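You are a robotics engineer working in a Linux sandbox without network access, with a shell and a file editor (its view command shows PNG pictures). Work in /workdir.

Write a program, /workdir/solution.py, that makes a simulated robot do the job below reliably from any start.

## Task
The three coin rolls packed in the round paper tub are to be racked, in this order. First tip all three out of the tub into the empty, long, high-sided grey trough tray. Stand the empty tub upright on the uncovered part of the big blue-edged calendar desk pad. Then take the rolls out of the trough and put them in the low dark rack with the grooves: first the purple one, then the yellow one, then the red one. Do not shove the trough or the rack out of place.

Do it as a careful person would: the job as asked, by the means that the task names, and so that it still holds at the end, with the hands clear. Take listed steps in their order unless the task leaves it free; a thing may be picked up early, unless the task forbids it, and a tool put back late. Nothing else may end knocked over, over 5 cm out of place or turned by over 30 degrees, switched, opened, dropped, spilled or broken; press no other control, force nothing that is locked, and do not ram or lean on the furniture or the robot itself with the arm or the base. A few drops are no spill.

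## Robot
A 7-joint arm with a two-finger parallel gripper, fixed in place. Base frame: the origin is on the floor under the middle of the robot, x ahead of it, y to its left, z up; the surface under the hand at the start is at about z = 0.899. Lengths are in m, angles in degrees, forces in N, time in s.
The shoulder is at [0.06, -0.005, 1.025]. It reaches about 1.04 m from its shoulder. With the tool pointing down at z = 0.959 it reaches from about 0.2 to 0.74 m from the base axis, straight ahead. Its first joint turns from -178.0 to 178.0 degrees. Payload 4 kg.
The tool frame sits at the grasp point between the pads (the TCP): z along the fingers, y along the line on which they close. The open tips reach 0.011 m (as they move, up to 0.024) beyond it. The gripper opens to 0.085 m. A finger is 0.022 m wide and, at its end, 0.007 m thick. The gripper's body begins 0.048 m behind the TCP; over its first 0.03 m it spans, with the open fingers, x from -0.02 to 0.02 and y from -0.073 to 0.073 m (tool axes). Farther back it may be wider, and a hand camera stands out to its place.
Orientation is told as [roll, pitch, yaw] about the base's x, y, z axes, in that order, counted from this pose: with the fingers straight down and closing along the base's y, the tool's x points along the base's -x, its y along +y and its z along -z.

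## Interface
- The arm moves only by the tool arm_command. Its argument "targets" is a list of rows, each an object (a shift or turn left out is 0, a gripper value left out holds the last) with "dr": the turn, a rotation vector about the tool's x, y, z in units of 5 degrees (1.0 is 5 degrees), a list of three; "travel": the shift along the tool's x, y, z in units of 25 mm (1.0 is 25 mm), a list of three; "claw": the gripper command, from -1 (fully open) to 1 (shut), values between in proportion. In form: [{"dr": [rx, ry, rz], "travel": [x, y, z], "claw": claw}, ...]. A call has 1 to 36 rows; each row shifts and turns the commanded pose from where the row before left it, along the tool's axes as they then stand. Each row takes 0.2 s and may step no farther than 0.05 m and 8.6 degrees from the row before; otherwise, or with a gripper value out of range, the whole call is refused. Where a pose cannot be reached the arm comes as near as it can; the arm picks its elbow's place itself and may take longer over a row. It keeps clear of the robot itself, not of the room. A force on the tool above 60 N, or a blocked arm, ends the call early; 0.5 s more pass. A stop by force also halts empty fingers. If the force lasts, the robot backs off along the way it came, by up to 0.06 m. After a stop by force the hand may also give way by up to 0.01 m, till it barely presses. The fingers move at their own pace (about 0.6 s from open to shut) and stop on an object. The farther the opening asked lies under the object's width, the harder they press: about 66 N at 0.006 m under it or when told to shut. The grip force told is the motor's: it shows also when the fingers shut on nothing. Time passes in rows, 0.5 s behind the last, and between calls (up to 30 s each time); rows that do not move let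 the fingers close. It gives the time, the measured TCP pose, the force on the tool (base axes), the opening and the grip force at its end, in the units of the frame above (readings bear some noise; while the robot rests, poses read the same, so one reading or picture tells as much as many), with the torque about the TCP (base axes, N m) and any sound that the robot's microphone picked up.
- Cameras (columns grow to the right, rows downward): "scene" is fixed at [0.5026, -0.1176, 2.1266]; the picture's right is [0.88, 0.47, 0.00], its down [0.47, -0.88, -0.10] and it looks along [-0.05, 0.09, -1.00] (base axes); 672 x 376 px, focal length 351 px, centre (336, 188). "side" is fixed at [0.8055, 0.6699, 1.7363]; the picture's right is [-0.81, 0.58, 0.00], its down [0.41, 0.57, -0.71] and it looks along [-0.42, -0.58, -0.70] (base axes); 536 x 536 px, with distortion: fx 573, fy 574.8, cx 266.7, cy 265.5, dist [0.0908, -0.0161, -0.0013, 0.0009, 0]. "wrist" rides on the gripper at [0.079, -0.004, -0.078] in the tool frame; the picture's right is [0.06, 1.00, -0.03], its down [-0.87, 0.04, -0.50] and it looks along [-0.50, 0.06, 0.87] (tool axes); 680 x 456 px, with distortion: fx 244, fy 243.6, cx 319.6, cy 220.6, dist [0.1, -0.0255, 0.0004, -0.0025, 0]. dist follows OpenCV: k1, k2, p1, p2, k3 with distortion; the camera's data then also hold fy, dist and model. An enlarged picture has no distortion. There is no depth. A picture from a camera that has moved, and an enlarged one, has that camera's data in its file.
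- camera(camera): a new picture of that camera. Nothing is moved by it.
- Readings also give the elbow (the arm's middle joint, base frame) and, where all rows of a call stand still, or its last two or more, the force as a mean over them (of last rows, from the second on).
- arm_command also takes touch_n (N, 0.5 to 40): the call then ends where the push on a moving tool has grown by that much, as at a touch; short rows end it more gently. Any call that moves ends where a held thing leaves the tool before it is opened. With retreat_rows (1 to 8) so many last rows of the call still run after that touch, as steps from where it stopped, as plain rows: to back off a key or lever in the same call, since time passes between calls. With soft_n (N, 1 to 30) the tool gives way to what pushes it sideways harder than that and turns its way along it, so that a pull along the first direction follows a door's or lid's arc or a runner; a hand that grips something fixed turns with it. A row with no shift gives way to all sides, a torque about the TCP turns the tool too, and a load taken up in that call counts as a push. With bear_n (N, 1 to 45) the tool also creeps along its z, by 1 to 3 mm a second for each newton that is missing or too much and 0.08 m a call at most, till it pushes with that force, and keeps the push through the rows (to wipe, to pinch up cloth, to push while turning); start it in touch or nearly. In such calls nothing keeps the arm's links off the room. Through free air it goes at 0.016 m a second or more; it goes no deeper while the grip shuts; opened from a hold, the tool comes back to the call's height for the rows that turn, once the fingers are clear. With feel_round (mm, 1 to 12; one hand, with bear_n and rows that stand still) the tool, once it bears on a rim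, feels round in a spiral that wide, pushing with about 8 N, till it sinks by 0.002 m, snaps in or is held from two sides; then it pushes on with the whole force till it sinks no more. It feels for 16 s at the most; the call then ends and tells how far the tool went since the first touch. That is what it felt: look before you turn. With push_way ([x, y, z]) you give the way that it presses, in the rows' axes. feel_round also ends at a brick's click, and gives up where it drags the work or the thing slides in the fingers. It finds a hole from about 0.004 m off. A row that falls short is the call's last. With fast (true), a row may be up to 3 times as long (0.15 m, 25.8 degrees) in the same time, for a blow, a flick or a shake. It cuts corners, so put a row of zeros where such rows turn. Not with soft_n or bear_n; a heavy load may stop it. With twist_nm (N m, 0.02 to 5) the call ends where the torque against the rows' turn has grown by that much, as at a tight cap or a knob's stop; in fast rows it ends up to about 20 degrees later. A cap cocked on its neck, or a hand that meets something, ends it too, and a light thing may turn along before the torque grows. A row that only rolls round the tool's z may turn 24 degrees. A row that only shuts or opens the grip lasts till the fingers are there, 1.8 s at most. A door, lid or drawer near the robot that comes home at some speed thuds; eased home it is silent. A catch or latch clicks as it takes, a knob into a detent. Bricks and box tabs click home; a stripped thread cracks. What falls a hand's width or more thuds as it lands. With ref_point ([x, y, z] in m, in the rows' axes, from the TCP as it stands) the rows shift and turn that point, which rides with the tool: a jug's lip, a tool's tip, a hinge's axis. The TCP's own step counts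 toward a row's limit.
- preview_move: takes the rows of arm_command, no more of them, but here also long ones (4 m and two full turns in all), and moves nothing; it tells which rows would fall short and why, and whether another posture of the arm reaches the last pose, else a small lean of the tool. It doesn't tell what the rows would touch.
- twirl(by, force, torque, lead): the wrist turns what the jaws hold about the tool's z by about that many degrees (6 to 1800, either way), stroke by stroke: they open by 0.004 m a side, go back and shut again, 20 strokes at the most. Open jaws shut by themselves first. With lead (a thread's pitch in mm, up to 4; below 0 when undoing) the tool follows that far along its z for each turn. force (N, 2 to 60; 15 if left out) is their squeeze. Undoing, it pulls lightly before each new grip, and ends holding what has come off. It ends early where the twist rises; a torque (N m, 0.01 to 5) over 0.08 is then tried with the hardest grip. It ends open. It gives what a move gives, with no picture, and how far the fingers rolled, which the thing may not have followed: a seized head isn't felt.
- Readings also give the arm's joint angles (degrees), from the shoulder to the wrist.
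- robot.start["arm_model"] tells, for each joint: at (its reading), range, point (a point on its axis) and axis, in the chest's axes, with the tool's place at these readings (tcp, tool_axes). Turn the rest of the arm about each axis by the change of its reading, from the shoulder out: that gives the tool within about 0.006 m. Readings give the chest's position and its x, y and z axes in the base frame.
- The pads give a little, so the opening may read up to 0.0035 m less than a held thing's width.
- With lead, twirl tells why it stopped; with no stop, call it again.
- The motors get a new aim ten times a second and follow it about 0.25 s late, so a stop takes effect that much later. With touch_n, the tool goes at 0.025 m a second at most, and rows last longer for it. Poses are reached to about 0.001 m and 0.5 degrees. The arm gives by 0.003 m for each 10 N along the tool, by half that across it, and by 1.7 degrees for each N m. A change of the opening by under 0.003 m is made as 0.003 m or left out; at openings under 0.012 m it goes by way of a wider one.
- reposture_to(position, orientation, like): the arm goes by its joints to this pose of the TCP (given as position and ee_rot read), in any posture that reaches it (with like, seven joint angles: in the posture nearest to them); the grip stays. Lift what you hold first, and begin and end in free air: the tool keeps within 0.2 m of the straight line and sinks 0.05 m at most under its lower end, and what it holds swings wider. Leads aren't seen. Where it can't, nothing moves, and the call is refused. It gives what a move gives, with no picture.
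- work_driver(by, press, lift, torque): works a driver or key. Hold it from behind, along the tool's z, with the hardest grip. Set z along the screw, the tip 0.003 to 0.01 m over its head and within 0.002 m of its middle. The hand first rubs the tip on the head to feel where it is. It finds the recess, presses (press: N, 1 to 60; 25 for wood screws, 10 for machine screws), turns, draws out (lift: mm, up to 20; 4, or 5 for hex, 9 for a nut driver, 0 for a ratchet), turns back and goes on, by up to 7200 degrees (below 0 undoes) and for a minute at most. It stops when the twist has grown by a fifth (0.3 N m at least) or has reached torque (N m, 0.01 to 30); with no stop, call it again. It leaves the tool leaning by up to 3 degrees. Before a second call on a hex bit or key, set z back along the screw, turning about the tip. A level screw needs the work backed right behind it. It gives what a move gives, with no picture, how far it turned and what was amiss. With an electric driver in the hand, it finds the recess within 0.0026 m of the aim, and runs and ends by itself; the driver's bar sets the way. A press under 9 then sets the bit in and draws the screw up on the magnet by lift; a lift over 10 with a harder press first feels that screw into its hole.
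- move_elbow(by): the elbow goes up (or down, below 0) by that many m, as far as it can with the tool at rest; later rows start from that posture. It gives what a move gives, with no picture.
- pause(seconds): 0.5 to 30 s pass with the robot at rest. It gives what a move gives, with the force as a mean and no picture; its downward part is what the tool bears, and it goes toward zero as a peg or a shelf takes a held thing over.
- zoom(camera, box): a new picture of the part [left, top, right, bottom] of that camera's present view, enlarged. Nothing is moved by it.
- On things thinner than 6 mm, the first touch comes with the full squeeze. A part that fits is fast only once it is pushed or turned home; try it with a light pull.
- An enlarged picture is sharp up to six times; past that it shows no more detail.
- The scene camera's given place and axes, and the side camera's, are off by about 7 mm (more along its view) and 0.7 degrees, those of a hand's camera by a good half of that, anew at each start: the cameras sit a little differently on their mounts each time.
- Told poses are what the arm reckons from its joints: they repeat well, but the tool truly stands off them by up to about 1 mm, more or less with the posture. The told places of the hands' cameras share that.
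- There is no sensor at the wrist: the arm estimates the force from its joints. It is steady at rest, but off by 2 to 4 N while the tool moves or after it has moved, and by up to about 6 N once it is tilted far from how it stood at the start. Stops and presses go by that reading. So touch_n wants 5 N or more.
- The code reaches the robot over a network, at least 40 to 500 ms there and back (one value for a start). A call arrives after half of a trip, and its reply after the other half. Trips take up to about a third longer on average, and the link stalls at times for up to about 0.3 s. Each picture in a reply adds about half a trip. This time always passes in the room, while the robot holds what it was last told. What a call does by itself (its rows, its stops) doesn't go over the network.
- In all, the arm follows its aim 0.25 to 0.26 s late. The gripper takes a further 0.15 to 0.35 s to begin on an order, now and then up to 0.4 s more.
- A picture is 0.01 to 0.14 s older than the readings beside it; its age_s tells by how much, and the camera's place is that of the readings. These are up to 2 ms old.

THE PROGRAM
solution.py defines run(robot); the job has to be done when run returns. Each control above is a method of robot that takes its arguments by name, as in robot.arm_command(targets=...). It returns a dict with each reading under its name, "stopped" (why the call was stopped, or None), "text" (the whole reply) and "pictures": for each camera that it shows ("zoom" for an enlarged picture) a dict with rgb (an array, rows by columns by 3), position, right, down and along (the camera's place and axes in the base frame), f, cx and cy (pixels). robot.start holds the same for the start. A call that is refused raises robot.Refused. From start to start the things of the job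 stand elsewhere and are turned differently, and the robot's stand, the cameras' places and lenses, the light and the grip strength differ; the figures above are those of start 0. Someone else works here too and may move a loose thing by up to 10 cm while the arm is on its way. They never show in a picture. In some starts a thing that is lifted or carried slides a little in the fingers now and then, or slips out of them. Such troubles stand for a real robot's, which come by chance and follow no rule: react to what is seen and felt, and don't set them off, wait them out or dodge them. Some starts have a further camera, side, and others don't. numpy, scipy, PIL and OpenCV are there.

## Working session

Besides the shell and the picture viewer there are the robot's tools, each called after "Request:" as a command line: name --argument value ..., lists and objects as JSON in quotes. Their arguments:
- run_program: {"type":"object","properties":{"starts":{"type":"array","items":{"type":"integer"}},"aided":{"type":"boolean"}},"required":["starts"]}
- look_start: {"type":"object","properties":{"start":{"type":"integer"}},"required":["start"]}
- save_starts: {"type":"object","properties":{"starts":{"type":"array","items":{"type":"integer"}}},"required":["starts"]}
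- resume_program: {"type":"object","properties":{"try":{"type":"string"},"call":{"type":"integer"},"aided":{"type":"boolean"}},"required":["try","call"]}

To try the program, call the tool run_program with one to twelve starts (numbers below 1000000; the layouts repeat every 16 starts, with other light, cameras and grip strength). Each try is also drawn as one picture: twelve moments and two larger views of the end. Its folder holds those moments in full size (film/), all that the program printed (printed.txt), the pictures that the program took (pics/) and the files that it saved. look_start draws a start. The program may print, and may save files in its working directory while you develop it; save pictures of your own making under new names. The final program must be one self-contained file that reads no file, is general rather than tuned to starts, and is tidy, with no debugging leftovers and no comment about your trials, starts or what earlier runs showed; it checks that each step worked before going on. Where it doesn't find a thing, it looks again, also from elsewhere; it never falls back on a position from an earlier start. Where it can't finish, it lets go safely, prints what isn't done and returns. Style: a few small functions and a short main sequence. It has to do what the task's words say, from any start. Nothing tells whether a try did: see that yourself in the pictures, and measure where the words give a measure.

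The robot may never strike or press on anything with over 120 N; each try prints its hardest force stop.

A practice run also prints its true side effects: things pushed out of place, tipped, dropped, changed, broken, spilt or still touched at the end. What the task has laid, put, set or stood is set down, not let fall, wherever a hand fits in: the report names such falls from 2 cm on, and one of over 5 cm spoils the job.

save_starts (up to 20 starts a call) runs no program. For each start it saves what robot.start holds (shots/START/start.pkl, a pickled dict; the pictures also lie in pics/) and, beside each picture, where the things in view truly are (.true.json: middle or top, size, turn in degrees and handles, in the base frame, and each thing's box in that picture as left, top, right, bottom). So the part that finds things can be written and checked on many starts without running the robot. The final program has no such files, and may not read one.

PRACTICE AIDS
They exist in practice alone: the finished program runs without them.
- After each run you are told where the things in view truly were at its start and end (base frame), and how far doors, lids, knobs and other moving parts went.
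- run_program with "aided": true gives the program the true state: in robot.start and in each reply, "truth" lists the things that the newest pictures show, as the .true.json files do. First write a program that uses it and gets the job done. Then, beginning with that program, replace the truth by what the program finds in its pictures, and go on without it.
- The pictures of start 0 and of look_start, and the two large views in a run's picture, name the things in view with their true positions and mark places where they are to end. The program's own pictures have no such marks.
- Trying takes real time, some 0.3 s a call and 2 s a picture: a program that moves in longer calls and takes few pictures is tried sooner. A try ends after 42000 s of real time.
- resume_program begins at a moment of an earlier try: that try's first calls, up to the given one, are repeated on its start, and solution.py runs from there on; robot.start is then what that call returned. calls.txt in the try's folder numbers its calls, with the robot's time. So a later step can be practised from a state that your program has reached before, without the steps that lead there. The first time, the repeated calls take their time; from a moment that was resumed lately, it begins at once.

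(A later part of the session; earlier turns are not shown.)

```bash
cd /workdir && python dev/sm.py 032
```

```text
== 032_start50
113.9 E grasps purple 364 (end, open 14, held, ([ 0. , 0. , 13.8]), lean 0, wrist -87) in trough [(p, [128, 0, 17], 90), (y, [-15, 1, 16], 91), (r, [-118, -3, 15], 93)]
251.7 real 272 grip 47 tilts 0 0 1 80 113 2 1 1 1 refused 9 previews 9 {'trough': (3.1, 0.41), 'tub': (0.8, 1.0), 'rack': (0.5, 1.0), 'roll1': (1.1, 0.97), 'roll2': (0.7, 0.76)}
== 032_start51
 59.1 E refine trough 0.27 err [-7.4 -9.8] 4.4
 59.1 NUDGED? not still there: trough
103.6 E refine trough 0.29 err [-7.4 -9. ] 3.9
103.6 NUDGED? not still there: trough
149.2 E grasps purple 528 (end, open 14, held, ([ 0. , 0. , 13.8]), lean 0, wrist -73) in trough [(p, [-83, 0, 17], 90), (y, [-115, 2, 16], 90), (r, [-139, -1, 15], 94)]
172.6 NUDGED? not still there: rack
180.2     moved purple [0.42, -0.552, 0.998] -> [0.363, -0.549, 1.028] yaw 71.0 tilt 90
225.6 NUDGED? not still there: rack
233.5     moved yellow [0.434, -0.517, 0.999] -> [0.365, -0.549, 1.03] yaw 71.0 tilt 138
293.4 real 321 grip 63 tilts 1 1 1 1 1 1 0 0 1 80 113 2 2 2 2 refused 1 previews 2 {'trough': (9.8, 0.27), 'tub': (0.8, 1.0), 'rack': (0.9, 1.0), 'roll1': (3.2, 0.86), 'roll2': (0.6, 0.72)}
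== 032_start52
100.3 E grasps purple 406 (end, open 14, held, ([ 0. , 0. , 13.8]), lean 0, wrist -75) in trough [(p, [-73, 12, 17], 82), (y, [-104, 16, 16], 82), (r, [-135, 13, 15], 88)]
133.5 E roll purple 1 0.97 err [ 0.7 -3.1 10.8] -0.1 pitch -1
159.6 NUDGED? not still there: rack
166.4     moved yellow [0.418, -0.539, 1.007] -> [0.367, -0.574, 1.038] yaw 102.0 tilt 163
166.4 E roll purple 1 0.97 err [ 0.8 -3.   9.9] -0.3 pitch 0
184.2 E roll purple 1 0.97 err [ 1.  -3.4 10.7] -1.1 pitch -1
222.0 E roll purple 1 0.97 err [ 0.7 -3.2 10.4] -0.3 pitch 0
222.0 real 255 grip 36 tilts 0 1 9 81 113 9 9 9 9 refused 2 previews 1 {'trough': (1.6, 0.36), 'tub': (1.3, 1.0), 'rack': (1.4, 1.0), 'roll1': (10.8, 0.97), 'roll2': (1.5, 0.78)}
== 032_start53
100.7 E grasps purple 166 (end, open 14, held, ([-3. , 0. , 13.8]), lean 0, wrist -94) in trough [(p, [135, -4, 17], 90), (y, [-134, 35, 16], 91), (r, [-21, -15, 15], 83)]
140.7 E grasps yellow 18 (TIP, open 3, held, ([ 0. , 0. , 25.2]), lean 44, wrist 38) in trough [(p, [-315, 5, 17], 75), (y, [-134, 35, 16], 91), (r, [-21, -15, 15], 84)]
159.5 NUDGED yellow
184.7 NUDGED? not still there: rack
191.2     moved yellow [0.403, -0.436, 0.992] -> [0.35, -0.401, 1.026] yaw 78.0 tilt 50
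235.2 real 265 grip 66 tilts 0 1 1 81 114 1 1 1 1 refused 1 previews 1 {'trough': (4.5, 0.39), 'tub': (0.5, 1.0), 'rack': (3.2, 1.0), 'roll1': (1.0, 0.97), 'roll2': (1.0, 0.83)}
== 032_start54
115.8 E grasps purple 492 (end, open 14, held, ([ 0. , 0. , 13.8]), lean 0, wrist -88) in trough [(p, [113, 5, 17], 93), (y, [-37, 30, 16], 29), (r, [-9, -11, 15], 90)]
229.0 real 253 grip 77 tilts 1 1 1 80 113 2 1 1 1 refused 2 previews 1 {'trough': (1.8, 0.41), 'tub': (1.1, 1.0), 'rack': (0.6, 1.0), 'roll1': (1.9, 0.97), 'roll2': (1.5, 0.75)}
== 032_start59
 97.6 E grasps purple 304 (end, open 14, held, ([ 3. , 0. , 13.8]), lean 0, wrist -71) in trough [(p, [-111, 5, 17], 89), (y, [25, -4, 16], 85), (r, [-137, 6, 15], 90)]
117.1 NUDGED? not still there: rack
123.9     moved purple [0.356, -0.443, 1.004] -> [0.413, -0.428, 1.037] yaw -51.0 tilt 72
140.7 E roll purple 1 0.92 err [ 0.6 -0.1  8.5] -0.3 pitch 1
168.6 NUDGED? not still there: rack
175.3     moved yellow [0.378, -0.471, 1.006] -> [0.415, -0.426, 1.037] yaw -51.0 tilt 56
175.3 E roll purple 1 0.92 err [ 0.9 -0.2  9.2] -0.5 pitch -1
192.3 E roll purple 1 0.95 err [ 1.  -0.6  9.4] -0.9 pitch 1
229.5 real 267 grip 49 tilts 0 0 1 80 114 1 1 1 2 refused 1 previews 1 {'trough': (4.4, 0.39), 'tub': (0.8, 1.0), 'rack': (1.7, 0.99), 'roll1': (9.4, 0.67), 'roll2': (0.6, 0.79)}
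```

```bash
cd /workdir; wc -l dev/main.py; sed -n 1,480p dev/main.py
```

```text
973 dev/main.py
"""Tip three coin rolls from a tub into a trough, stand the tub on the desk pad, rack the rolls.

Lengths are in metres and angles in degrees. A pose is (position, rotation matrix) of the tool.
"""
import itertools
from collections import namedtuple

import cv2
import numpy as np
from scipy.optimize import least_squares
from scipy.spatial.transform import Rotation as Rot

Thing = namedtuple("Thing", "name length width height least_match")
Kind = namedtuple("Kind", "name length radius hues saturation")
Place = namedtuple("Place", "foot yaw")
Roll = namedtuple("Roll", "kind centre axis")
Style = namedtuple("Style", "endwise firm leans shifts depths plays")
Grasp = namedtuple("Grasp", "pose opening width endwise held firm")

TUB = Thing("tub", 0.105, 0.105, 0.069, 1.45)
TROUGH = Thing("trough", 0.300, 0.142, 0.049, 1.75)
RACK = Thing("rack", 0.300, 0.125, 0.018, 2.1)
KINDS = (Kind("purple", 0.057, 0.0130, (-112, -40), 0.135),
         Kind("yellow", 0.060, 0.0117, (32, 80), 0.22),
         Kind("red", 0.069, 0.0107, (-30, 30), 0.28))
WALL, FLOOR, PAD, RIB, GROOVE = 0.003, 0.004, 0.003, 0.012, 0.037
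ROUGH_COUNTER, CARRYING_HEIGHT = 0.9, 0.092
UP = np.array([0.0, 0.0, 1.0])
SHOULDER = np.array([0.06, 0.0, 0.0])
DOWN = np.diag([-1.0, 1.0, -1.0])
CELL = 0.003


class Trouble(Exception):
    """A step of the job cannot be done."""


# ---------------------------------------------------------------- geometry

def heading(angle):
    return np.array([np.cos(np.radians(angle)), np.sin(np.radians(angle)), 0.0])


def bearing(v):
    return np.degrees(np.arctan2(v[1], v[0]))


def wrap(angle, low=-180, span=360):
    return (angle - low) % span + low


def turn(axis, angle):
    return Rot.from_rotvec(angle * np.asarray(axis, float), degrees=True).as_matrix()


def at_height(p, z):
    return np.array([p[0], p[1], z])


def apart(a, b):
    return np.linalg.norm((a - b)[..., :2], axis=-1)


def raised(pose, by):
    return pose[0] + by * UP, pose[1]


def backed(pose, by):
    return pose[0] - by * pose[1][:, 2], pose[1]


def local(points, place):
    return (points - place.foot) @ turn(UP, place.yaw)


def same_place(a, b):
    return apart(a.foot, b.foot) < 0.009 and abs(wrap(a.yaw - b.yaw, -90, 180)) < 2.3


def polar(pose):
    """Azimuth, radius, height, wrist angle and lean (a rotation vector) of a pose."""
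    p, R = pose
    axis = np.cross(-UP, R[:, 2])
    lean = axis * np.arctan2(np.linalg.norm(axis), -R[2, 2]) / (np.linalg.norm(axis) + 1e-12)
    yaw = bearing((Rot.from_rotvec(-lean).as_matrix() @ R @ DOWN)[:, 0])
    azimuth = bearing(p - SHOULDER)
    return np.r_[azimuth, apart(p, SHOULDER), p[2], wrap(yaw - azimuth + 180), lean]


def arc(start, goal):
    """Poses that swing round the robot from start to goal without winding up the wrist."""
    a, b = polar(start), polar(goal)
    count = int(max(abs(b[0] - a[0]) / 15, abs(b[3] - a[3]) / 45)) + 1
    return [(at_height(SHOULDER + radius * heading(azimuth), z),
             Rot.from_rotvec(lean).as_matrix() @ turn(UP, azimuth + wrist - 180) @ DOWN)
            for azimuth, radius, z, wrist, *lean in np.linspace(a, b, count + 1)[1:]]


# ---------------------------------------------------------------- the arm

class Arm:
    """Moves the tool through poses in the base frame."""

    def __init__(self, robot):
        self.robot, self.reply, self.holding = robot, robot.start, False
        self.pose = self.taken_at = self.measured()

    def went_through(self, reply):
        self.reply = reply
        self.holding &= reply["grip_width"] > 0.002 and "left the tool" not in (reply["stopped"] or "")
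        return not reply["stopped"]

    def measured(self):
        rotation = Rot.from_euler("xyz", self.reply["ee_rot"], degrees=True).as_matrix()
        return np.array(self.reply["position"]), rotation @ DOWN

    def rows(self, way, step, angle):
        (p, R), rows = self.pose, []
        for q, Q in way:
            spin = Rot.from_matrix(R.T @ Q).as_rotvec(degrees=True)
            count = int(max(np.linalg.norm(q - p) / step, np.linalg.norm(spin) / angle)) + 1
            for _ in range(count):
                rows.append({"dr": (spin / count / 5).tolist(),
                             "travel": (R.T @ (q - p) / count / 0.025).tolist()})
                R = R @ turn(spin, 1 / count)
            p, R = q, Q
        return rows

    def reaches(self, way):
        return "fall short" not in self.robot.preview_move(targets=self.rows(way, 9, 999))["text"]

    def follow(self, way, step=0.035, angle=7, **options):
        """Go through the poses; tells whether the last one was reached."""
        rows = self.rows(way, step, angle)
        for i in range(0, len(rows), 36):
            if not self.went_through(self.robot.arm_command(targets=rows[i:i + 36], **options)):
                break
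        arrived = not self.reply["stopped"] and np.linalg.norm(self.measured()[0] - way[-1][0]) < 0.006
        self.pose = way[-1] if arrived else self.measured()
        return arrived

    def feel(self, pose):
        """Go gently to the pose or to the first touch; tells how far short of it the tool is."""
        self.follow([pose], step=0.01, touch_n=8)
        return np.linalg.norm(self.pose[0] - pose[0])

    def rise(self, z):
        if self.pose[0][2] < z - 0.002:
            self.follow([raised(self.pose, z - self.pose[0][2])], step=0.02)

    def fly(self, pose):
        """Go through free air to the pose, arriving with the elbow up; tells whether that worked."""
        azimuth, _, _, wrist = polar(pose)[:4]
        try:
            arrived = self.went_through(self.robot.reposture_to(
                position=pose[0].tolist(), like=[azimuth, 20, 0, 80, 0, 90, wrist],
                orientation=Rot.from_matrix(pose[1] @ DOWN).as_euler("xyz", degrees=True).tolist()))
        except self.robot.Refused:
            way = arc(self.pose, pose)
            return self.reaches(way) and self.follow(way)
        self.pose = self.measured()
        if not arrived:
            self.rise(self.pose[0][2] + 0.06)
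        return arrived

    def open(self, width):
        self.holding = False
        self.went_through(self.robot.arm_command(targets=[{"claw": max(float(1 - width / 0.0425), -1)}]))

    def close(self):
        """Shut the fingers; gives the width of what they hold."""
        self.holding, self.taken_at = True, self.pose
        self.went_through(self.robot.arm_command(targets=[{"claw": 1}]))
        return self.reply["grip_width"]

    def carry(self, way, **options):
        """Follow the way only as long as the hand holds something."""
        return self.holding and self.follow(way, **options)

    def set_down(self, pose, play=0.011):
        """Lower what is held until it touches, at the pose or a little below, and let go."""
        if self.carry([raised(pose, 0.03)]) or self.holding:
            self.feel(raised(pose, -0.004))
        self.open(self.reply["grip_width"] + play)

    def put_back(self):
        self.carry(arc(self.pose, raised(self.taken_at, 0.08)), step=0.025)
        self.set_down(self.taken_at)


# ---------------------------------------------------------------- pictures

class View:
    """A picture with its camera; mount is a shift and a turn that correct the camera's data."""

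    def __init__(self, picture, mount=np.zeros(6), on_hand=True):
        axes = np.array([picture["right"], picture["down"], picture["along"]]).T
        self.picture, self.on_hand = picture, on_hand
        self.origin = np.array(picture["position"]) + axes @ mount[:3]
        self.axes = axes @ Rot.from_rotvec(mount[3:]).as_matrix()
        self.lens = np.array([[picture["f"], 0, picture["cx"]],
                              [0, picture.get("fy", picture["f"]), picture["cy"]], [0, 0, 1.0]])
        self.dist = np.array(picture.get("dist", np.zeros(5)), float)

    def image(self):
        return np.log(self.picture["rgb"].astype(np.float32) + 12)

    def sample(self, points):
        """Log colours at a 2D array of points; NaN outside the picture and behind the fingers."""
        x, y, depth = np.moveaxis((points - self.origin) @ self.axes, -1, 0)
        x, y = x / depth, y / depth
        k1, k2, p1, p2, _ = self.dist
        r = x * x + y * y
        u = x * (1 + k1 * r + k2 * r * r) + 2 * p1 * x * y + p2 * (r + 2 * x * x)
        v = y * (1 + k1 * r + k2 * r * r) + 2 * p2 * x * y + p1 * (r + 2 * y * y)
        hidden = (depth < 0) | (r > 3) | (self.on_hand & (y > 0.27))
        u = np.where(hidden, -9, u * self.lens[0, 0] + self.lens[0, 2]).astype(np.float32)
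        v = np.where(hidden, -9, v * self.lens[1, 1] + self.lens[1, 2]).astype(np.float32)
        return cv2.remap(self.image(), u, v, cv2.INTER_LINEAR, borderValue=(np.nan,) * 3)

    def flat(self, points):
        """Coordinates of points in the ideal picture of focal length 1."""
        inner = (points - self.origin) @ self.axes
        return inner[:, :2] / inner[:, 2:]

    def on_plane(self, flat, z):
        rays = np.c_[flat, np.ones(len(flat))] @ self.axes.T
        return self.origin + rays * ((z - self.origin[2]) / rays[:, 2])[:, None]


def appearance(image):
    """Brightness, hue and saturation of log colours, all relative to the light surfaces."""
    light = image.mean(-1)
    tint = image - light[..., None]
    usable = image.max(-1) < np.log(262)
    level = np.percentile(light[usable], 75)
    red, green, blue = np.moveaxis(tint - np.median(tint[usable & (light > level - 0.3)], axis=0), -1, 0)
    a, b = 0.816 * (red - (green + blue) / 2), 0.707 * (green - blue)
    return light - level, np.degrees(np.arctan2(b, a)), np.hypot(a, b)


def top_view(views, centre, half, cell=CELL):
    """A level grid of points round centre and the log colours that the views show there."""
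    xs, ys = (np.arange(-h, h, cell) for h in half)
    points = centre + np.stack(np.meshgrid(xs, ys, [0.0], indexing="ij"), -1)[:, :, 0]
    image = views[0].sample(points)
    for view in views[1:]:
        image = np.where(np.isnan(image), view.sample(points), image)
    return points, image


def blur(image, sigma, unseen=0.0):
    return cv2.GaussianBlur(np.nan_to_num(image, nan=unseen).astype(np.float32), (0, 0), sigma)


def blobs(mask):
    """The connected parts of a mask, as arrays of (row, column), largest first."""
    count, labels, stats, _ = cv2.connectedComponentsWithStats(mask.astype(np.uint8))
    order = 1 + np.argsort(-stats[1:count, cv2.CC_STAT_AREA])
    return [np.argwhere(labels == i) for i in order[:10] if stats[i, cv2.CC_STAT_AREA] > 20]


def outline(thing):
    """Points on a thing's rim and their outward normals, about the middle of its foot."""
    if thing is TUB:
        normals = np.array([heading(a) for a in range(0, 360, 3)])
        return normals * thing.width / 2, normals
    half = np.array([thing.length, thing.width]) / 2
    sides = [(half[k % 2] * heading(90 * k) + t * heading(90 * k + 90), heading(90 * k))
             for k in range(4) for t in np.arange(0.005 - half[1 - k % 2], half[1 - k % 2] - 0.004, CELL)]
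    return tuple(np.array(part) for part in zip(*sides))


def search(thing, views, centre, half, avoid=()):
    """The best match of a thing's outline and inside near centre: its score and its place."""
    points, image = top_view(views, centre + thing.height * UP, half)
    light, hue, saturation = appearance(image)
    gx, gy = np.gradient(cv2.GaussianBlur(light, (0, 0), 0.6))
    power = gx * gx + gy * gy + 0.02 ** 2
    straight, slanted = blur((gx * gx - gy * gy) / power, 0.8), blur(2 * gx * gy / power, 0.8)
    around = 0.4 * ((light > -0.35) & (saturation < 0.2))
    if thing is TUB:
        inside = sum(np.minimum(8 * blur(coloured(kind, hue, saturation), 3), 1) for kind in KINDS)
        inside *= 0.05 if views[0].on_hand else 0.3
    elif thing is RACK:
        inside = 0.6 * ((light < -0.6) & (saturation < 0.2))
    else:
        inside = 0.6 * ((light > -0.9) & (saturation < 0.15)) - 0.5 * np.hypot(straight, slanted)
    allowed = np.all([np.isfinite(light)] + [apart(points, p) > 0.06 for p in avoid], axis=0)
    size = int(np.hypot(thing.length, thing.width) / 2 / CELL) + 7

    def gather(field, offsets, weights=1.0):
        kernel = np.zeros((2 * size + 1,) * 2, np.float32)
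        np.add.at(kernel, tuple(np.round(offsets[:, :2] / CELL).astype(int).T + size), weights)
        return cv2.filter2D(field.astype(np.float32), -1, kernel / len(offsets), borderType=cv2.BORDER_CONSTANT)

    matches = []
    for yaw in [0] if thing is TUB else range(0, 180, 4):
        rim, normals = (part @ turn(UP, yaw).T for part in outline(thing))
        nx, ny, _ = normals.T
        score = allowed * (gather(straight, rim, nx * nx - ny * ny) + gather(slanted, rim, 2 * nx * ny)
                           + gather(inside, np.vstack([0.15 * rim, 0.35 * rim, 0.55 * rim]))
                           + gather(around, rim + 0.015 * normals))
        best = np.unravel_index(score.argmax(), score.shape)
        matches.append((score[best], Place(at_height(points[best], centre[2]), yaw)))
    return max(matches, key=lambda match: match[0])


def refine(thing, view, place):
    """Shift a thing's outline onto the picture's edges: the place, and the share that is on one."""
    offsets = 0.0004 * np.arange(-60, 61)
    for step in (0.0015, 0.0004):
        rim, normals = (part @ turn(UP, place.yaw).T for part in outline(thing))
        facing_away = ((view.origin - place.foot - rim) * normals).sum(1) < 0
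        points = place.foot + rim + np.outer(facing_away | (thing is TUB), thing.height * UP)
        profiles = blur(view.sample(points[:, None] + offsets[:, None] * normals[:, None]).mean(-1), 1.5, np.nan)
        reach = 3 if thing is TUB else 7
        rise = np.roll(profiles, -reach, axis=1) - np.roll(profiles, reach, axis=1)
        contrast = rise.clip(0) / 2 if thing is TUB else np.abs(rise) / 3
        votes = np.nan_to_num(contrast / (contrast + 0.1))
        moves = step * np.array(list(itertools.product(range(-7, 8), range(-7, 8), range(-4, 5))))
        moves[:, 2] *= 0 if thing is TUB else 8
        effects = np.c_[normals[:, :2], np.cross(rim, normals)[:, 2]]
        tally = votes[np.arange(len(rim)), np.clip(np.round(moves @ effects.T / 0.0004).astype(int) + 60, 0, 120)]
        best = tally.sum(1).argmax()
        place = Place(place.foot + np.r_[moves[best, :2], 0], place.yaw + np.degrees(moves[best, 2]))
    return place, np.mean(tally[best] > 0.25)


def bare_pad_spot(views, centre, half):
    """A roomy point of the light, bare area that lies within a long blue edge, or None."""
    points, image = top_view(views, centre, half)
    light, hue, saturation = appearance(image)
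    bare = (blur(light, 1, -2) > -0.3) & (saturation < 0.2)
    room = cv2.distanceTransform(np.pad(bare, 1).astype(np.uint8), cv2.DIST_L2, 5)[1:-1, 1:-1] * CELL
    areas = blobs(room > 0.07)
    for edge in blobs((saturation > 0.25) & (hue > -175) & (hue < -115)):
        gaps = [np.linalg.norm(area - edge.mean(0), axis=1).min() * CELL for area in areas]
        if np.ptp(edge, axis=0).max() * CELL > 0.16 and min(gaps, default=1) < 0.14:
            area = tuple(areas[np.argmin(gaps)].T)
            return points[area][np.argmax(np.minimum(room[area], 0.1) - 0.2 * apart(points[area], points[area].mean(0)))]
    return None


def calibrate(pictures, spot):
    """The height of the printed surface round spot and the hand camera's mount, or None."""
    features = []
    for view in map(View, pictures):
        points, image = top_view([view], spot, (0.16, 0.16), 0.0007)
        detail = image.mean(-1) - cv2.GaussianBlur(image.mean(-1), (0, 0), 6)
        keys, marks = cv2.SIFT_create(2500, contrastThreshold=0.02).detectAndCompute(
            np.clip(128 + 400 * np.nan_to_num(detail), 0, 255).astype(np.uint8), None)
        if len(keys) < 20:
            return None
        where = points[0, 0] + 0.0007 * np.array([(key.pt[1], key.pt[0], 0) for key in keys])
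        features.append((where, marks, view.flat(where)))
    pairs = []
    for (i, a), (j, b) in itertools.combinations(enumerate(features), 2):
        near = (apart(a[0][:, None], b[0]) < 0.035).astype(np.uint8)
        matches = [m[0] for m in cv2.BFMatcher().knnMatch(a[1], b[1], 2, mask=near)
                   if len(m) == 2 and m[0].distance < 0.7 * m[1].distance]
        pairs.append((i, a[2][[m.queryIdx for m in matches]], j, b[2][[m.trainIdx for m in matches]]))

    def misfit(x):
        views = [View(picture, x[1:]) for picture in pictures]
        gaps = [views[j].flat(views[i].on_plane(a, x[0])) - b for i, a, j, b in pairs]
        return np.r_[250 * np.vstack(gaps).ravel(), x[1:4] / 0.003, x[4:] / 0.004]

    x = np.r_[spot[2], np.zeros(6)]
    for scale in (5, 1.5, 0.6):
        fit = least_squares(misfit, x, loss="cauchy", f_scale=scale, x_scale=1e-3)
        x = fit.x
    agreeing = (np.abs(fit.fun[:-6]).reshape(-1, 2).max(1, initial=0) < 1).sum()
    return (x[0], x[1:]) if agreeing >= 40 else None


def coloured(kind, hue, saturation):
    return (saturation > kind.saturation) & (hue > kind.hues[0]) & (hue < kind.hues[1])


def patches(kind, view):
    """The areas of a picture that have a roll's colour, as flat coordinates."""
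    _, hue, saturation = appearance(blur(view.image(), 0.8))
    mask = cv2.morphologyEx(coloured(kind, hue, saturation).astype(np.uint8), cv2.MORPH_OPEN, np.ones((3, 3)))
    mask = cv2.morphologyEx(mask, cv2.MORPH_CLOSE, np.ones((5, 5)))
    return [cv2.undistortPoints(blob[:, None, ::-1].astype(float), view.lens, view.dist)[:, 0]
            for blob in blobs(mask) if len(blob) > 80]


def long_axis(points):
    return np.linalg.svd(points - points.mean(0), full_matrices=False)[2][0]


def fit_roll(kind, sightings, rest):
    """Fit a cylinder to (view, patch) pairs, level at height rest if it can: the roll, the share that fits."""
    directions = np.array([heading(a)[:2] for a in range(0, 360, 10)]).T
    ring = np.radians(np.arange(0, 360, 6))[:, None]
    extents = [(patch @ directions).max(0) for _, patch in sightings]

    def roll_of(x, y, yaw, rise=0.0, pitch=0.0):
        return Roll(kind, np.array([x / 1000, y / 1000, rest + rise / 1000]), turn(heading(yaw - 90), pitch) @ heading(yaw))

    def misfit(numbers):
        _, centre, axis = roll_of(*numbers)
        side = heading(numbers[2] + 90)
        normals, gaps = np.cos(ring) * side + np.sin(ring) * np.cross(axis, side), []
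        for (view, _), extent in zip(sightings, extents):
            front = kind.radius * normals[normals @ (view.origin - centre) > 0]
            ends = centre + np.vstack([front + axis * kind.length / 2, front - axis * kind.length / 2])
            gaps.append((extent - (view.flat(ends) @ directions).max(0)) * ((centre - view.origin) @ view.axes[:, 2]))
        gaps = 1000 * np.concatenate(gaps)
        return np.r_[np.where(gaps < 0, 0.6, 1.0) * gaps, numbers[3:] / 4]

    view, patch = sightings[0]
    seen = view.on_plane(patch, rest + kind.radius / 2)
    level, fits = np.r_[1000 * seen.mean(0)[:2], bearing(long_axis(seen))], []
    foot = view.on_plane(patch, rest + kind.length / 2).mean(0)
    standing = np.r_[1000 * foot[:2], level[2], 1000 * (kind.length / 2 - kind.radius), 90]
    for numbers in (level, np.r_[level, 0, 0], standing):
        for scale in (3, 1):
            fit = least_squares(misfit, numbers, loss="cauchy", f_scale=scale)
            numbers = fit.x
        fits.append((roll_of(*numbers), np.mean(np.abs(fit.fun) < 1.5)))
    return max(fits, key=lambda fit: fit[1] + 0.2 * (fit is fits[0]))


# ---------------------------------------------------------------- the workplace

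class Workplace:
    """The arm, its cameras and what they have found."""

    def __init__(self, robot):
        self.robot, self.arm = robot, Arm(robot)
        self.counter, self.mount, self.places, self.rolls = ROUGH_COUNTER, np.zeros(6), {}, {}
        self.pinch = None
        self.first_view = View(robot.start["pictures"]["scene"], on_hand=False)
        p, R = self.arm.pose
        self.camera = R.T @ (robot.start["pictures"]["wrist"]["position"] - p)

    def view(self, camera="wrist"):
        picture = self.robot.camera(camera=camera)["pictures"][camera]
        return View(picture, self.mount) if camera == "wrist" else View(picture, on_hand=False)

    def look(self, target, yaw, distance=0.22, slant=0):
        """A hand picture of target, from above or slanting along yaw, or as nearly so as can be."""
        self.arm.rise(self.counter + 0.11)
        outward = np.cross(heading(bearing(target - SHOULDER)), UP)
        for lean, side in itertools.product((0, 12, 24, 36), (0, 180)):
            frame = turn(outward, lean) @ turn(UP, yaw + side) @ turn([0, -1, 0], slant)
            R = frame @ DOWN @ turn([0, 1, 0], 12)
            if self.arm.fly((target + distance * frame[:, 2] - R @ self.camera, R)):
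                return self.view()
        raise Trouble("the hand camera cannot get over the place to be looked at")

    def overviews(self):
        """Sets of views that cover the counter, each from somewhere else, with the area covered."""
        area = np.array([0.45, 0.0, self.counter]), (0.4, 0.85)
        yield [self.view("scene")], *area
        yield [self.look(at_height(SHOULDER + 0.48 * heading(azimuth), self.counter), azimuth - 180, 0.34)
               for azimuth in (50, 15, -20, -55)], *area
        yield [self.view("scene")], *area

    def best_match(self, thing, views, *area):
        """The likeliest place in the views or in the first picture, where the arm hid other parts."""
        return max((search(thing, v, *area) for v in (views, [self.first_view])), key=lambda match: match[0])[1]

    def guesses(self, thing):
        """Likely places of a thing: where it last was, then the best matches in overviews."""
        if thing in self.places:
            yield self.places[thing]
        for views, centre, half in self.overviews():
            avoid = [self.best_match(RACK, views, centre, half).foot] if thing is TROUGH else []
            for _ in range(2):
                place = self.best_match(thing, views, centre, half, avoid)
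                avoid.append(place.foot)
                yield place

    def spot(self, thing, view, near):
        """Note where a hand picture shows the thing, close to near; tells whether it does."""
        score, place = search(thing, [view], at_height(near, self.counter), (0.12 + thing.length / 2,) * 2)
```

```bash
cd /workdir; sed -n 480,1000p dev/main.py
```

```text
        score, place = search(thing, [view], at_height(near, self.counter), (0.12 + thing.length / 2,) * 2)
        fits = [refine(thing, view, place._replace(foot=place.foot + shift * heading(place.yaw)))
                for shift in ((0, -GROOVE, GROOVE) if thing is RACK else (0,))]
        place, share = max(fits, key=lambda fit: fit[1])
        if score + share < thing.least_match:
            return False
        self.places[thing] = place
        return True

    def locate(self, thing):
        """Find a thing from close above; gives the picture."""
        for guess in self.guesses(thing):
            for _ in range(3):
                azimuth = bearing(guess.foot - SHOULDER)
                yaw = azimuth - 50 if thing is TUB else wrap(guess.yaw + 90, azimuth - 270, 180)
                view = self.look(at_height(guess.foot, self.counter + thing.height), yaw, 0.19 if thing is TUB else 0.22)
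                if not self.spot(thing, view, guess.foot):
                    break
                if apart(self.places[thing].foot, guess.foot) < 0.04:
                    return view
                guess = self.places[thing]
        raise Trouble(f"the {thing.name} was not found")

    def still_there(self, thing):
        """Whether a hand picture from here shows the thing where it was found."""
        place, share = refine(thing, self.view(), self.places[thing])
        return share > (0.5 if thing is TUB else 0.15) and same_place(place, self.places[thing])

    def pad_spots(self):
        """A bare spot of the desk pad from each overview that shows one."""
        for views, centre, half in self.overviews():
            spot = bare_pad_spot(views, centre + PAD * UP, half)
            if spot is not None:
                yield spot
        raise Trouble("the desk pad was not found")

    def survey(self):
        """Take the counter's height and the hand camera's mount from the desk pad's print."""
        looks = ((-215, 0.05, 0.2, -5), (-130, 0, 0.31, 12), (-45, -0.03, 0.25, 38))
        for spot in self.pad_spots():
            azimuth = bearing(spot - SHOULDER)
            result = calibrate([self.look(spot + shift * heading(azimuth), azimuth + side, distance, slant).picture
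                                for side, shift, distance, slant in looks], spot)
            if result:
                self.counter, self.mount = result[0] - PAD, result[1]
                return

    def holder(self, point):
        """The tray that a point lies over, or None."""
        for tray in (TROUGH, RACK):
            if tray in self.places and beyond(tray, self.places[tray], point) < 0:
                return tray
        return None

    def rest(self, kind, point):
        """The height of the middle of a roll that lies flat at point."""
        return self.counter + kind.radius + (FLOOR if self.holder(point) else 0)

    def sighting(self, kind, view, near, within):
        """The largest patch of a roll's colour that lies within some distance of near, or None."""
        for patch in patches(kind, view):
            if apart(view.on_plane(patch, near[2]).mean(0), near) < within:
                return view, patch
        return None

    def note_rolls(self, view, near):
        """Note the rolls that a picture shows in the same tray as near, or else close to it."""
        tray, sightings = self.holder(near), {}
        for kind in KINDS:
            for patch in patches(kind, view):
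                where = view.on_plane(patch, self.counter + 0.02).mean(0)
                if self.holder(where) is tray and (tray or apart(where, near) < 0.08):
                    roll, share = fit_roll(kind, [(view, patch)], self.rest(kind, where))
                    if share > (0.3 if tray else 0.75):
                        self.rolls[kind], sightings[kind] = roll, (view, patch)
                        break
        return sightings

    def roll_guesses(self, kind):
        """Where a roll last was, the two trays, then wherever its colour has newly appeared."""
        if kind in self.rolls:
            yield self.rolls[kind].centre
        yield self.places[TROUGH].foot
        yield self.places[RACK].foot
        for views, centre, half in self.overviews():
            (points, now), (_, before) = (top_view(v, centre + 0.02 * UP, half) for v in (views, [self.first_view]))
            old = blur(coloured(kind, *appearance(before)[1:]), 2 + 4 * views[0].on_hand) > 0.05
            for blob in blobs(coloured(kind, *appearance(now)[1:]) & ~old)[:3]:
                yield points[tuple(blob.T)].mean(0)

    def find_roll(self, kind):
        """Look until a roll is seen; gives the sightings of it and its neighbours."""
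        for guess in self.roll_guesses(kind):
            tray = self.holder(guess)
            view = self.locate(tray) if tray else self.look(guess, bearing(guess - SHOULDER) - 180)
            sightings = self.note_rolls(view, self.places[tray].foot if tray else guess)
            if kind in sightings:
                return sightings
        raise Trouble(f"the {kind.name} roll was not found")

    def besides(self, kind):
        return [roll for roll in self.rolls.values() if roll.kind is not kind]

    def is_racked(self, kind):
        roll, rack = self.rolls[kind], self.places[RACK]
        along, across, _ = local(roll.centre, rack)
        return (self.holder(roll.centre) is RACK and abs(roll.axis @ heading(rack.yaw)) < 0.2 and abs(across) < 0.035
                and abs(along % GROOVE - GROOVE / 2) < 0.011)

    def clearance(self, points, target, rolls=()):
        """How far points stay from the counter, trays and rolls, coming down beside target."""
        gaps = [points[:, 2] - self.counter - (FLOOR if self.holder(target) else 0)]
        for tray in {TROUGH, RACK} & set(self.places):
            along, _, height = local(points, self.places[tray]).T
            out = beyond(tray, self.places[tray], points)
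            gaps.append(np.maximum(-out - WALL if self.holder(target) is tray else out, height - tray.height))
            if tray is RACK and self.holder(target) is RACK:
                gaps.append(np.maximum(np.abs(wrap(along, -GROOVE / 2, GROOVE)) - WALL / 2, height - RIB))
        for kind, centre, axis in rolls:
            along = (points - centre) @ axis
            off = points - centre - np.outer(along, axis)
            off[:, 2] = np.maximum(off[:, 2], 0)
            gaps.append(np.maximum(np.abs(along) - kind.length / 2, np.linalg.norm(off, axis=1) - kind.radius))
        return np.min(gaps)


def beyond(tray, place, points):
    """How far points lie outside a tray's outline (negative inside)."""
    return (np.abs(local(points, place)[..., :2]) - [tray.length / 2, tray.width / 2]).max(-1)


# ---------------------------------------------------------------- the hand's shape

def fingertip(width):
    """How far the fingertips reach beyond the TCP at an opening."""
    return np.sqrt(0.0575 ** 2 - (width / 2 - 0.0057) ** 2) - 0.033


def fingers(width):
    sections = [(0, 0.0075, 0.011)] + [(back, 0.0145, 0.011) for back in (0.007, 0.015, 0.023, 0.031, 0.039)]
    sections += [(0.043, 0.023, 0.0195), (0.05, 0.034, 0.0195)]
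    return np.array([(x * half, side * (width / 2 + y * thick), fingertip(width) - back)
                     for back, thick, half in sections
                     for x in (-1, -0.5, 0, 0.5, 1) for y in (0, 0.5, 1) for side in (-1, 1)])


HAND_BODY = np.vstack([list(itertools.product(*box)) for box in (
    ((-0.02, 0.02), (-0.073, 0.073), (-0.048, -0.078)),
    ((0.07, 0.11), (-0.022, 0.022), (-0.078, -0.118)),
    ((-0.05, 0.04), (-0.045, 0.045), (-0.078, -0.115)),
    ((-0.05, 0.09), (-0.045, 0.045), (-0.15, -0.3)))])


def placed(points, pose):
    return points @ pose[1].T + pose[0]


# ---------------------------------------------------------------- the tub

def rim_pinch(slant):
    """The tool's pose that pinches the wall opposite the lip, in the rim's frame (x towards the lip)."""
    tangent = heading(90)
    up_wall = turn(tangent, -7) @ UP
    y = np.cross(tangent, up_wall)
    z = turn(y, slant) @ -up_wall
    x = np.cross(y, z)
    corner = 0.049 * heading(180) - 0.031 * up_wall + 0.001 * tangent
    return corner + 0.011 * x - fingertip(0) * z, np.c_[x, y, z]


def holding(pinch, rim, rotation):
    """The tool's pose when the pinched tub has its rim's middle at rim, turned by rotation."""
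    return rim + rotation @ pinch[0], rotation @ pinch[1]


def pouring_way(work, pinch, veer):
    """Poses that tip the tub over its lip, as low in the trough as is clear of the walls."""
    trough = work.places[TROUGH]
    direction = wrap(trough.yaw, -150, 90)
    lengthwise = abs(wrap(direction - trough.yaw, -90, 180)) < 45
    aim = trough.foot + 0.05 * heading(direction)
    run_ups = (0.07, 0.07, 0.095, 0.12) if lengthwise else (0.05, 0.05, 0.058, 0.065)
    shell = np.array([(0.056 - 0.2 * depth) * heading(a) - depth * UP
                      for a in range(0, 360, 10) for depth in np.linspace(0, TUB.height, 12)])
    way = []
    for tilt in (0, 20, 40, 60, 72, 82, 90, 97, 107, 115):
        rotation = turn(UP, direction + veer) @ turn([0, 1, 0], tilt)
        lip = aim - heading(direction + veer) * np.interp(tilt, (0, 85, 100, 115), run_ups)
        for height in np.arange(np.interp(tilt, (0, 30, 60, 82), (0.15, 0.125, 0.08, 0.03)), 0.2, 0.002):
            rim = lip + height * UP - TUB.width / 2 * rotation[:, 0]
            pose = holding(pinch, rim, rotation)
            solid = np.vstack([placed(shell, (rim, rotation)), placed(np.vstack([fingers(0), HAND_BODY]), pose)])
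            if work.clearance(solid, trough.foot) > 0.008:
                break
        way.append(pose)
    return way


def packing(work, view, foot):
    """The bearing of the rolls that lie in the tub, or None if it is empty."""
    inside, total = foot + 0.025 * UP, 0j
    for kind in KINDS:
        sighting = work.sighting(kind, view, inside, 0.04)
        if sighting:
            seen = view.on_plane(sighting[1], inside[2])
            total += np.sqrt(len(seen)) * np.exp(2j * np.radians(bearing(long_axis(seen))))
    return np.degrees(np.angle(total)) / 2 if total else None


def tub_plans(work, packed):
    """Ways to handle the tub, best first: the pinch, the pose that takes it, and the pour."""
    foot = work.places[TUB].foot
    azimuth = bearing(foot - SHOULDER)
    facing = azimuth - 40 if packed is None else wrap(packed + 90, azimuth - 130, 180)
    for skew, slant, veer in itertools.product((0, 180, -25, 25, -60, 60), (33, 41, 24), (0, -10)):
        pinch = rim_pinch(slant)
        pose = holding(pinch, foot + TUB.height * UP, turn(UP, facing + skew))
        if work.clearance(placed(np.vstack([fingers(0.019), HAND_BODY]), pose), foot) > 0.003:
            pour = [raised(pose, 0.08)] * 2 if packed is None else pouring_way(work, pinch, veer)
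            yield pinch, pose, pour
            yield pinch, pose, pour[:-1]


def take_tub(work, packed):
    """Pinch the tub's wall in a way that lets it be tipped, and lift it; gives the pour, or None."""
    arm, foot = work.arm, work.places[TUB].foot
    arm.open(0.019)
    for work.pinch, pose, pour in tub_plans(work, packed):
        hover, lifted = (foot + TUB.height * UP - pose[1] @ [0.03, 0.02, 0.125], pose[1]), raised(pose, 0.08)
        if arm.fly(hover) and arm.reaches([pose, lifted] + arc(lifted, pour[0]) + pour[1:]):
            break
    else:
        raise Trouble("the tub cannot be handled where it stands")
    if work.still_there(TUB):
        arm.follow([(pose[0] + 0.05 * UP + 0.12 * at_height(pose[0] - foot, 0), pose[1])])
        if arm.feel(pose) < 0.01:
            arm.close()
        if arm.carry([lifted], step=0.015):
            return pour
        arm.open(0.018)
    return None


def held_tub(work):
    """The place of the upright tub in the hand."""
    offset, rotation = work.pinch
    return Place(placed(-offset @ rotation, work.arm.pose) - TUB.height * UP, 0)


def tip_out(work, pour):
    """Tip the held tub, slowly where the rolls leave it, and right it; tells whether it is empty."""
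    arm = work.arm
    if arm.carry(pour[1:6], angle=5):
        arm.carry(pour[6:], step=0.008, angle=1.5)
    return (arm.carry([raised(arm.pose, 0.04), raised(pour[3], 0.04), pour[0]])
            and packing(work, work.view(), held_tub(work).foot) is None)


def empty_tub(work):
    """Tip the rolls into the trough. If that is not possible at once, put the tub back and start anew."""
    arm, doubted = work.arm, None
    for _ in range(6):
        work.locate(TROUGH)
        packed = packing(work, work.locate(TUB), work.places[TUB].foot)
        if packed is None:
            return
        pour = take_tub(work, packed)
        if not pour:
            continue
        if arm.carry(arc(arm.pose, pour[0]), step=0.025, angle=6):
            if not (work.still_there(TROUGH) or doubted and same_place(doubted, work.places[TROUGH])):
                doubted = work.places[TROUGH]
            elif tip_out(work, pour):
                return
        arm.put_back()
        work.places[TUB] = held_tub(work)
    raise Trouble("the tub could not be emptied")


def stand_tub(work):
    arm = work.arm
    for _ in range(5):
        spot = next(work.pad_spots())
        if arm.holding or take_tub(work, None):
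            stand = holding(work.pinch, spot + TUB.height * UP, turn(UP, bearing(spot - SHOULDER) - 80))
            arm.carry(arc(arm.pose, raised(stand, 0.06)))
            arm.set_down(stand)
            work.places[TUB] = held_tub(work)
        if packing(work, work.locate(TUB), work.places[TUB].foot) is not None:
            empty_tub(work)
        elif apart(work.places[TUB].foot, spot) < 0.03:
            return
    raise Trouble("the tub could not be stood on the pad")


# ---------------------------------------------------------------- the rolls

ROOMY = ((0.007, 0), (0.004, 0), (0.005, -0.002), (0.005, 0.002))
STYLES = (Style(True, True, (8, 16, 26), (0.003, 0.006), (0.006, 0.003), ROOMY),
          Style(False, True, (12,), (0.01,), (0.006, 0.003), ROOMY),
          Style(False, False, (12, 24, 34, 44), (0.012,), (0.002, -0.001), ((0.0015, 0),)))


def both_ways(amounts):
    return [0] + [sign * amount for amount in amounts for sign in (-1, 1)]


def best_first(options):
    return [option for _, option in sorted(options, key=lambda pair: -pair[0])]


def frames(axis, endwise, leans):
    """Tool rotations that close on a roll's ends or sides, each with its lean about the roll."""
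    down = axis * axis[2] - UP
    for sign, lean in itertools.product((1, -1), both_ways(leans)):
        z = turn(axis, lean) @ down / np.linalg.norm(down)
        y = sign * (axis if endwise else np.cross(axis, z))
        yield np.c_[np.cross(y, z), y, z], lean


def awkwardness(work, pose):
    """A cost for hanging the hand's body low over the counter or winding the wrist to its end."""
    low = work.counter + 0.1 - placed(HAND_BODY, pose)[:, 2].min()
    return 0.02 * max(low, 0) + 1e-4 * max(abs(polar(pose)[3]) - 150, 0)


def grasps(work, kind):
    """The grasps of a roll that are clear of everything else, best first."""
    roll, others, options = work.rolls[kind], work.besides(kind), []
    for style in STYLES:
        if options and not style.firm:
            break
        width = kind.length if style.endwise else 2 * kind.radius
        for play, slide in style.plays:
            hand = np.vstack([fingers(width + 2 * play), fingers(width), HAND_BODY])
            for (R, lean), shift, depth in itertools.product(
                    frames(roll.axis, style.endwise, style.leans), both_ways(style.shifts), style.depths):
                held = np.array([shift, 0, fingertip(width) - depth])
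                pose = roll.centre - R @ held + slide * R[:, 1], R
                gap = work.clearance(placed(hand, pose), roll.centre, others)
                if gap > (0.0005 if style.firm else -0.007):
                    merit = (min(gap, 0.004 if style.firm else 0.001) + 0.3 * (play - abs(slide) + depth)
                             + 0.001 * style.endwise - 0.1 * abs(shift) - 3e-5 * abs(lean) - awkwardness(work, pose))
                    options.append((merit, Grasp(pose, width + 2 * play, width, style.endwise, held, style.firm)))
    return best_first(options)


def groove_poses(work, kind, grasp, racked):
    """Tool poses that lay the held roll in a free groove, best first."""
    rack, options = work.places[RACK], []
    hand = np.vstack([fingers(grasp.width), fingers(grasp.width + 0.01), HAND_BODY])
    for offset in GROOVE * (np.arange(8) - 3.5):
        centre = rack.foot + offset * heading(rack.yaw) + (FLOOR + kind.radius) * UP
        if any(apart(roll.centre, centre) < 0.03 for roll in racked):
            continue
        need = np.clip(apart(centre, SHOULDER) - 0.62, 0, 1) * 250
        outward = heading(bearing(centre - SHOULDER))
        for R, lean in frames(heading(rack.yaw + 90), grasp.endwise, (12, 24, 36)):
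            pose = centre - R @ grasp.held, R
            gap = work.clearance(placed(hand, pose), centre, racked)
            if gap > -0.006:
                merit = (min(gap, 0.003) - 0.3 * offset ** 2 - 0.01 * apart(centre, SHOULDER)
                         - 1e-4 * abs(np.degrees(np.arcsin(R[:, 2] @ outward)) - need) - 3e-5 * abs(lean)
                         - 1e-5 * abs(polar(pose)[3] - polar(grasp.pose)[3]) - awkwardness(work, pose))
                options.append((merit, pose))
    return best_first(options)


def carry_over_groove(work, kind, grasp):
    """Bring the held roll over the best groove within reach; gives the pose that lays it in."""
    arm = work.arm
    for goal in groove_poses(work, kind, grasp, work.besides(kind))[:40]:
        way = arc(arm.pose, (at_height(goal[0], work.counter + CARRYING_HEIGHT), goal[1]))
        if arm.reaches(way + [goal]):
            arm.carry(way, step=0.03)
            return goal
    raise Trouble("no groove is within reach")


def choose_grasp(work, kind, sightings):
    """Hover over a roll and fit the rolls again from there; gives the best grasp, or None."""
    first = next(iter(grasps(work, kind)), None)
    if not first:
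        return None
    work.arm.open(first.opening if first.endwise else 0.07)
    if not work.arm.fly(raised(backed(first.pose, 0.06), 0.035)):
        return None
    view = work.view()
    for other, sighting in sightings.items():
        centre = work.rolls[other].centre
        second = work.sighting(other, view, centre, 0.03)
        roll, share = fit_roll(other, [sighting, second], work.rest(other, centre)) if second else (None, 0)
        if share > 0.5:
            work.rolls[other] = roll
        elif other is kind:
            return None
    return next((g for g in grasps(work, kind) if g.pose[1][:, 1] @ first.pose[1][:, 1] > 0.9), None)


def take_roll(arm, grasp):
    """Close the hand on a roll; tells whether it holds it as planned."""
    arm.open(grasp.opening)
    arm.follow([backed(grasp.pose, 0.06)])
    if arm.feel(grasp.pose) < 0.007:
        arm.follow([grasp.pose])
        if abs(arm.close() - grasp.width) < 0.005:
            return True
    arm.open(grasp.opening)
    arm.follow([backed(arm.pose, 0.02)])
    return False


def lay_in_rack(work, kind, grasp):
    arm = work.arm
    if arm.carry([(at_height(arm.pose[0], work.counter + CARRYING_HEIGHT), arm.pose[1])], step=0.015):
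        goal = carry_over_groove(work, kind, grasp)
        if arm.holding and not work.still_there(RACK):
            work.note_rolls(work.locate(RACK), work.places[RACK].foot)
            goal = carry_over_groove(work, kind, grasp)
        arm.set_down(goal)
    else:
        arm.set_down(arm.taken_at)
    work.rolls[kind] = work.rolls[kind]._replace(centre=placed(grasp.held, arm.pose))
    arm.follow([backed(arm.pose, 0.02)])


def lay_flat(work, roll):
    """Take a roll that stands on end by its top, and tilt it until it lies down towards the trough's middle."""
    arm, ahead = work.arm, heading(bearing(work.places[TROUGH].foot - roll.centre))
    edge = roll.centre + roll.kind.radius * ahead - (roll.kind.length / 2 - 0.002) * UP
    top = roll.centre + (roll.kind.length / 2 + 0.011) * UP
    R = min((R for R, _ in frames(ahead, False, ())), key=lambda R: abs(polar((top, R))[3]))
    tilts = [turn(np.cross(UP, ahead), angle) for angle in (15, 30, 45)]
    width = 2 * roll.kind.radius
    if arm.fly((top + 0.07 * UP, R)) and take_roll(arm, Grasp((top, R), width + 0.02, width, False, None, False)):
        arm.carry([(edge + tilt @ (top + 0.002 * UP - edge), tilt @ R) for tilt in tilts], angle=4)
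        arm.open(width + 0.01)


def make_room(work, kind, sightings):
    """Shift a hemmed-in roll, or the last one in its way, towards the middle of the trough."""
    arm, roll, middle = work.arm, work.rolls[kind], work.places[TROUGH].foot
    ahead = heading(bearing(roll.axis) + 90)
    ahead *= np.sign(ahead @ (middle - roll.centre))
    for other in sorted(work.besides(kind), key=lambda other: other.centre @ ahead):
        if 0 < (other.centre - roll.centre) @ ahead < 0.045 and apart(other.centre, roll.centre) < 0.065:
            roll = other
    grasp = choose_grasp(work, roll.kind, sightings)
    if grasp and take_roll(arm, grasp):
        p, R = arm.pose
        shift = 0.022 * ahead + np.clip(roll.axis @ (middle - p), -0.025, 0.025) * at_height(roll.axis, 0)
        arm.carry([(p + 0.005 * UP + share * shift, R) for share in (0.1, 1)], step=0.008)
        arm.feel((p + shift, R))
        arm.open(grasp.opening)
        arm.follow([backed(arm.pose, 0.02)])


def rack_roll(work, kind):
    """Look and act until the roll is seen lying in a groove."""
    hemmed_in = False
    for _ in range(12):
        sightings, roll = work.find_roll(kind), work.rolls[kind]
        if abs(roll.axis[2]) > 0.9:
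            lay_flat(work, roll)
        elif work.is_racked(kind):
            return
        elif work.holder(roll.centre) is TROUGH and (hemmed_in or not any(g.firm for g in grasps(work, kind))):
            make_room(work, kind, sightings)
            hemmed_in = False
        else:
            grasp = choose_grasp(work, kind, sightings)
            hemmed_in = grasp and not take_roll(work.arm, grasp)
            if work.arm.holding:
                lay_in_rack(work, kind, grasp)
    raise Trouble(f"the {kind.name} roll could not be racked")


def run(robot):
    work = Workplace(robot)
    try:
        work.survey()
        empty_tub(work)
        stand_tub(work)
        work.locate(RACK)
        for kind in KINDS:
            rack_roll(work, kind)
        for kind in KINDS:
            if not work.is_racked(kind):
                rack_roll(work, kind)
    except (Trouble, robot.Refused) as trouble:
        print("Not done:", trouble)
        if work.arm.holding:
            work.arm.put_back()
    work.arm.rise(work.counter + 0.13)
```

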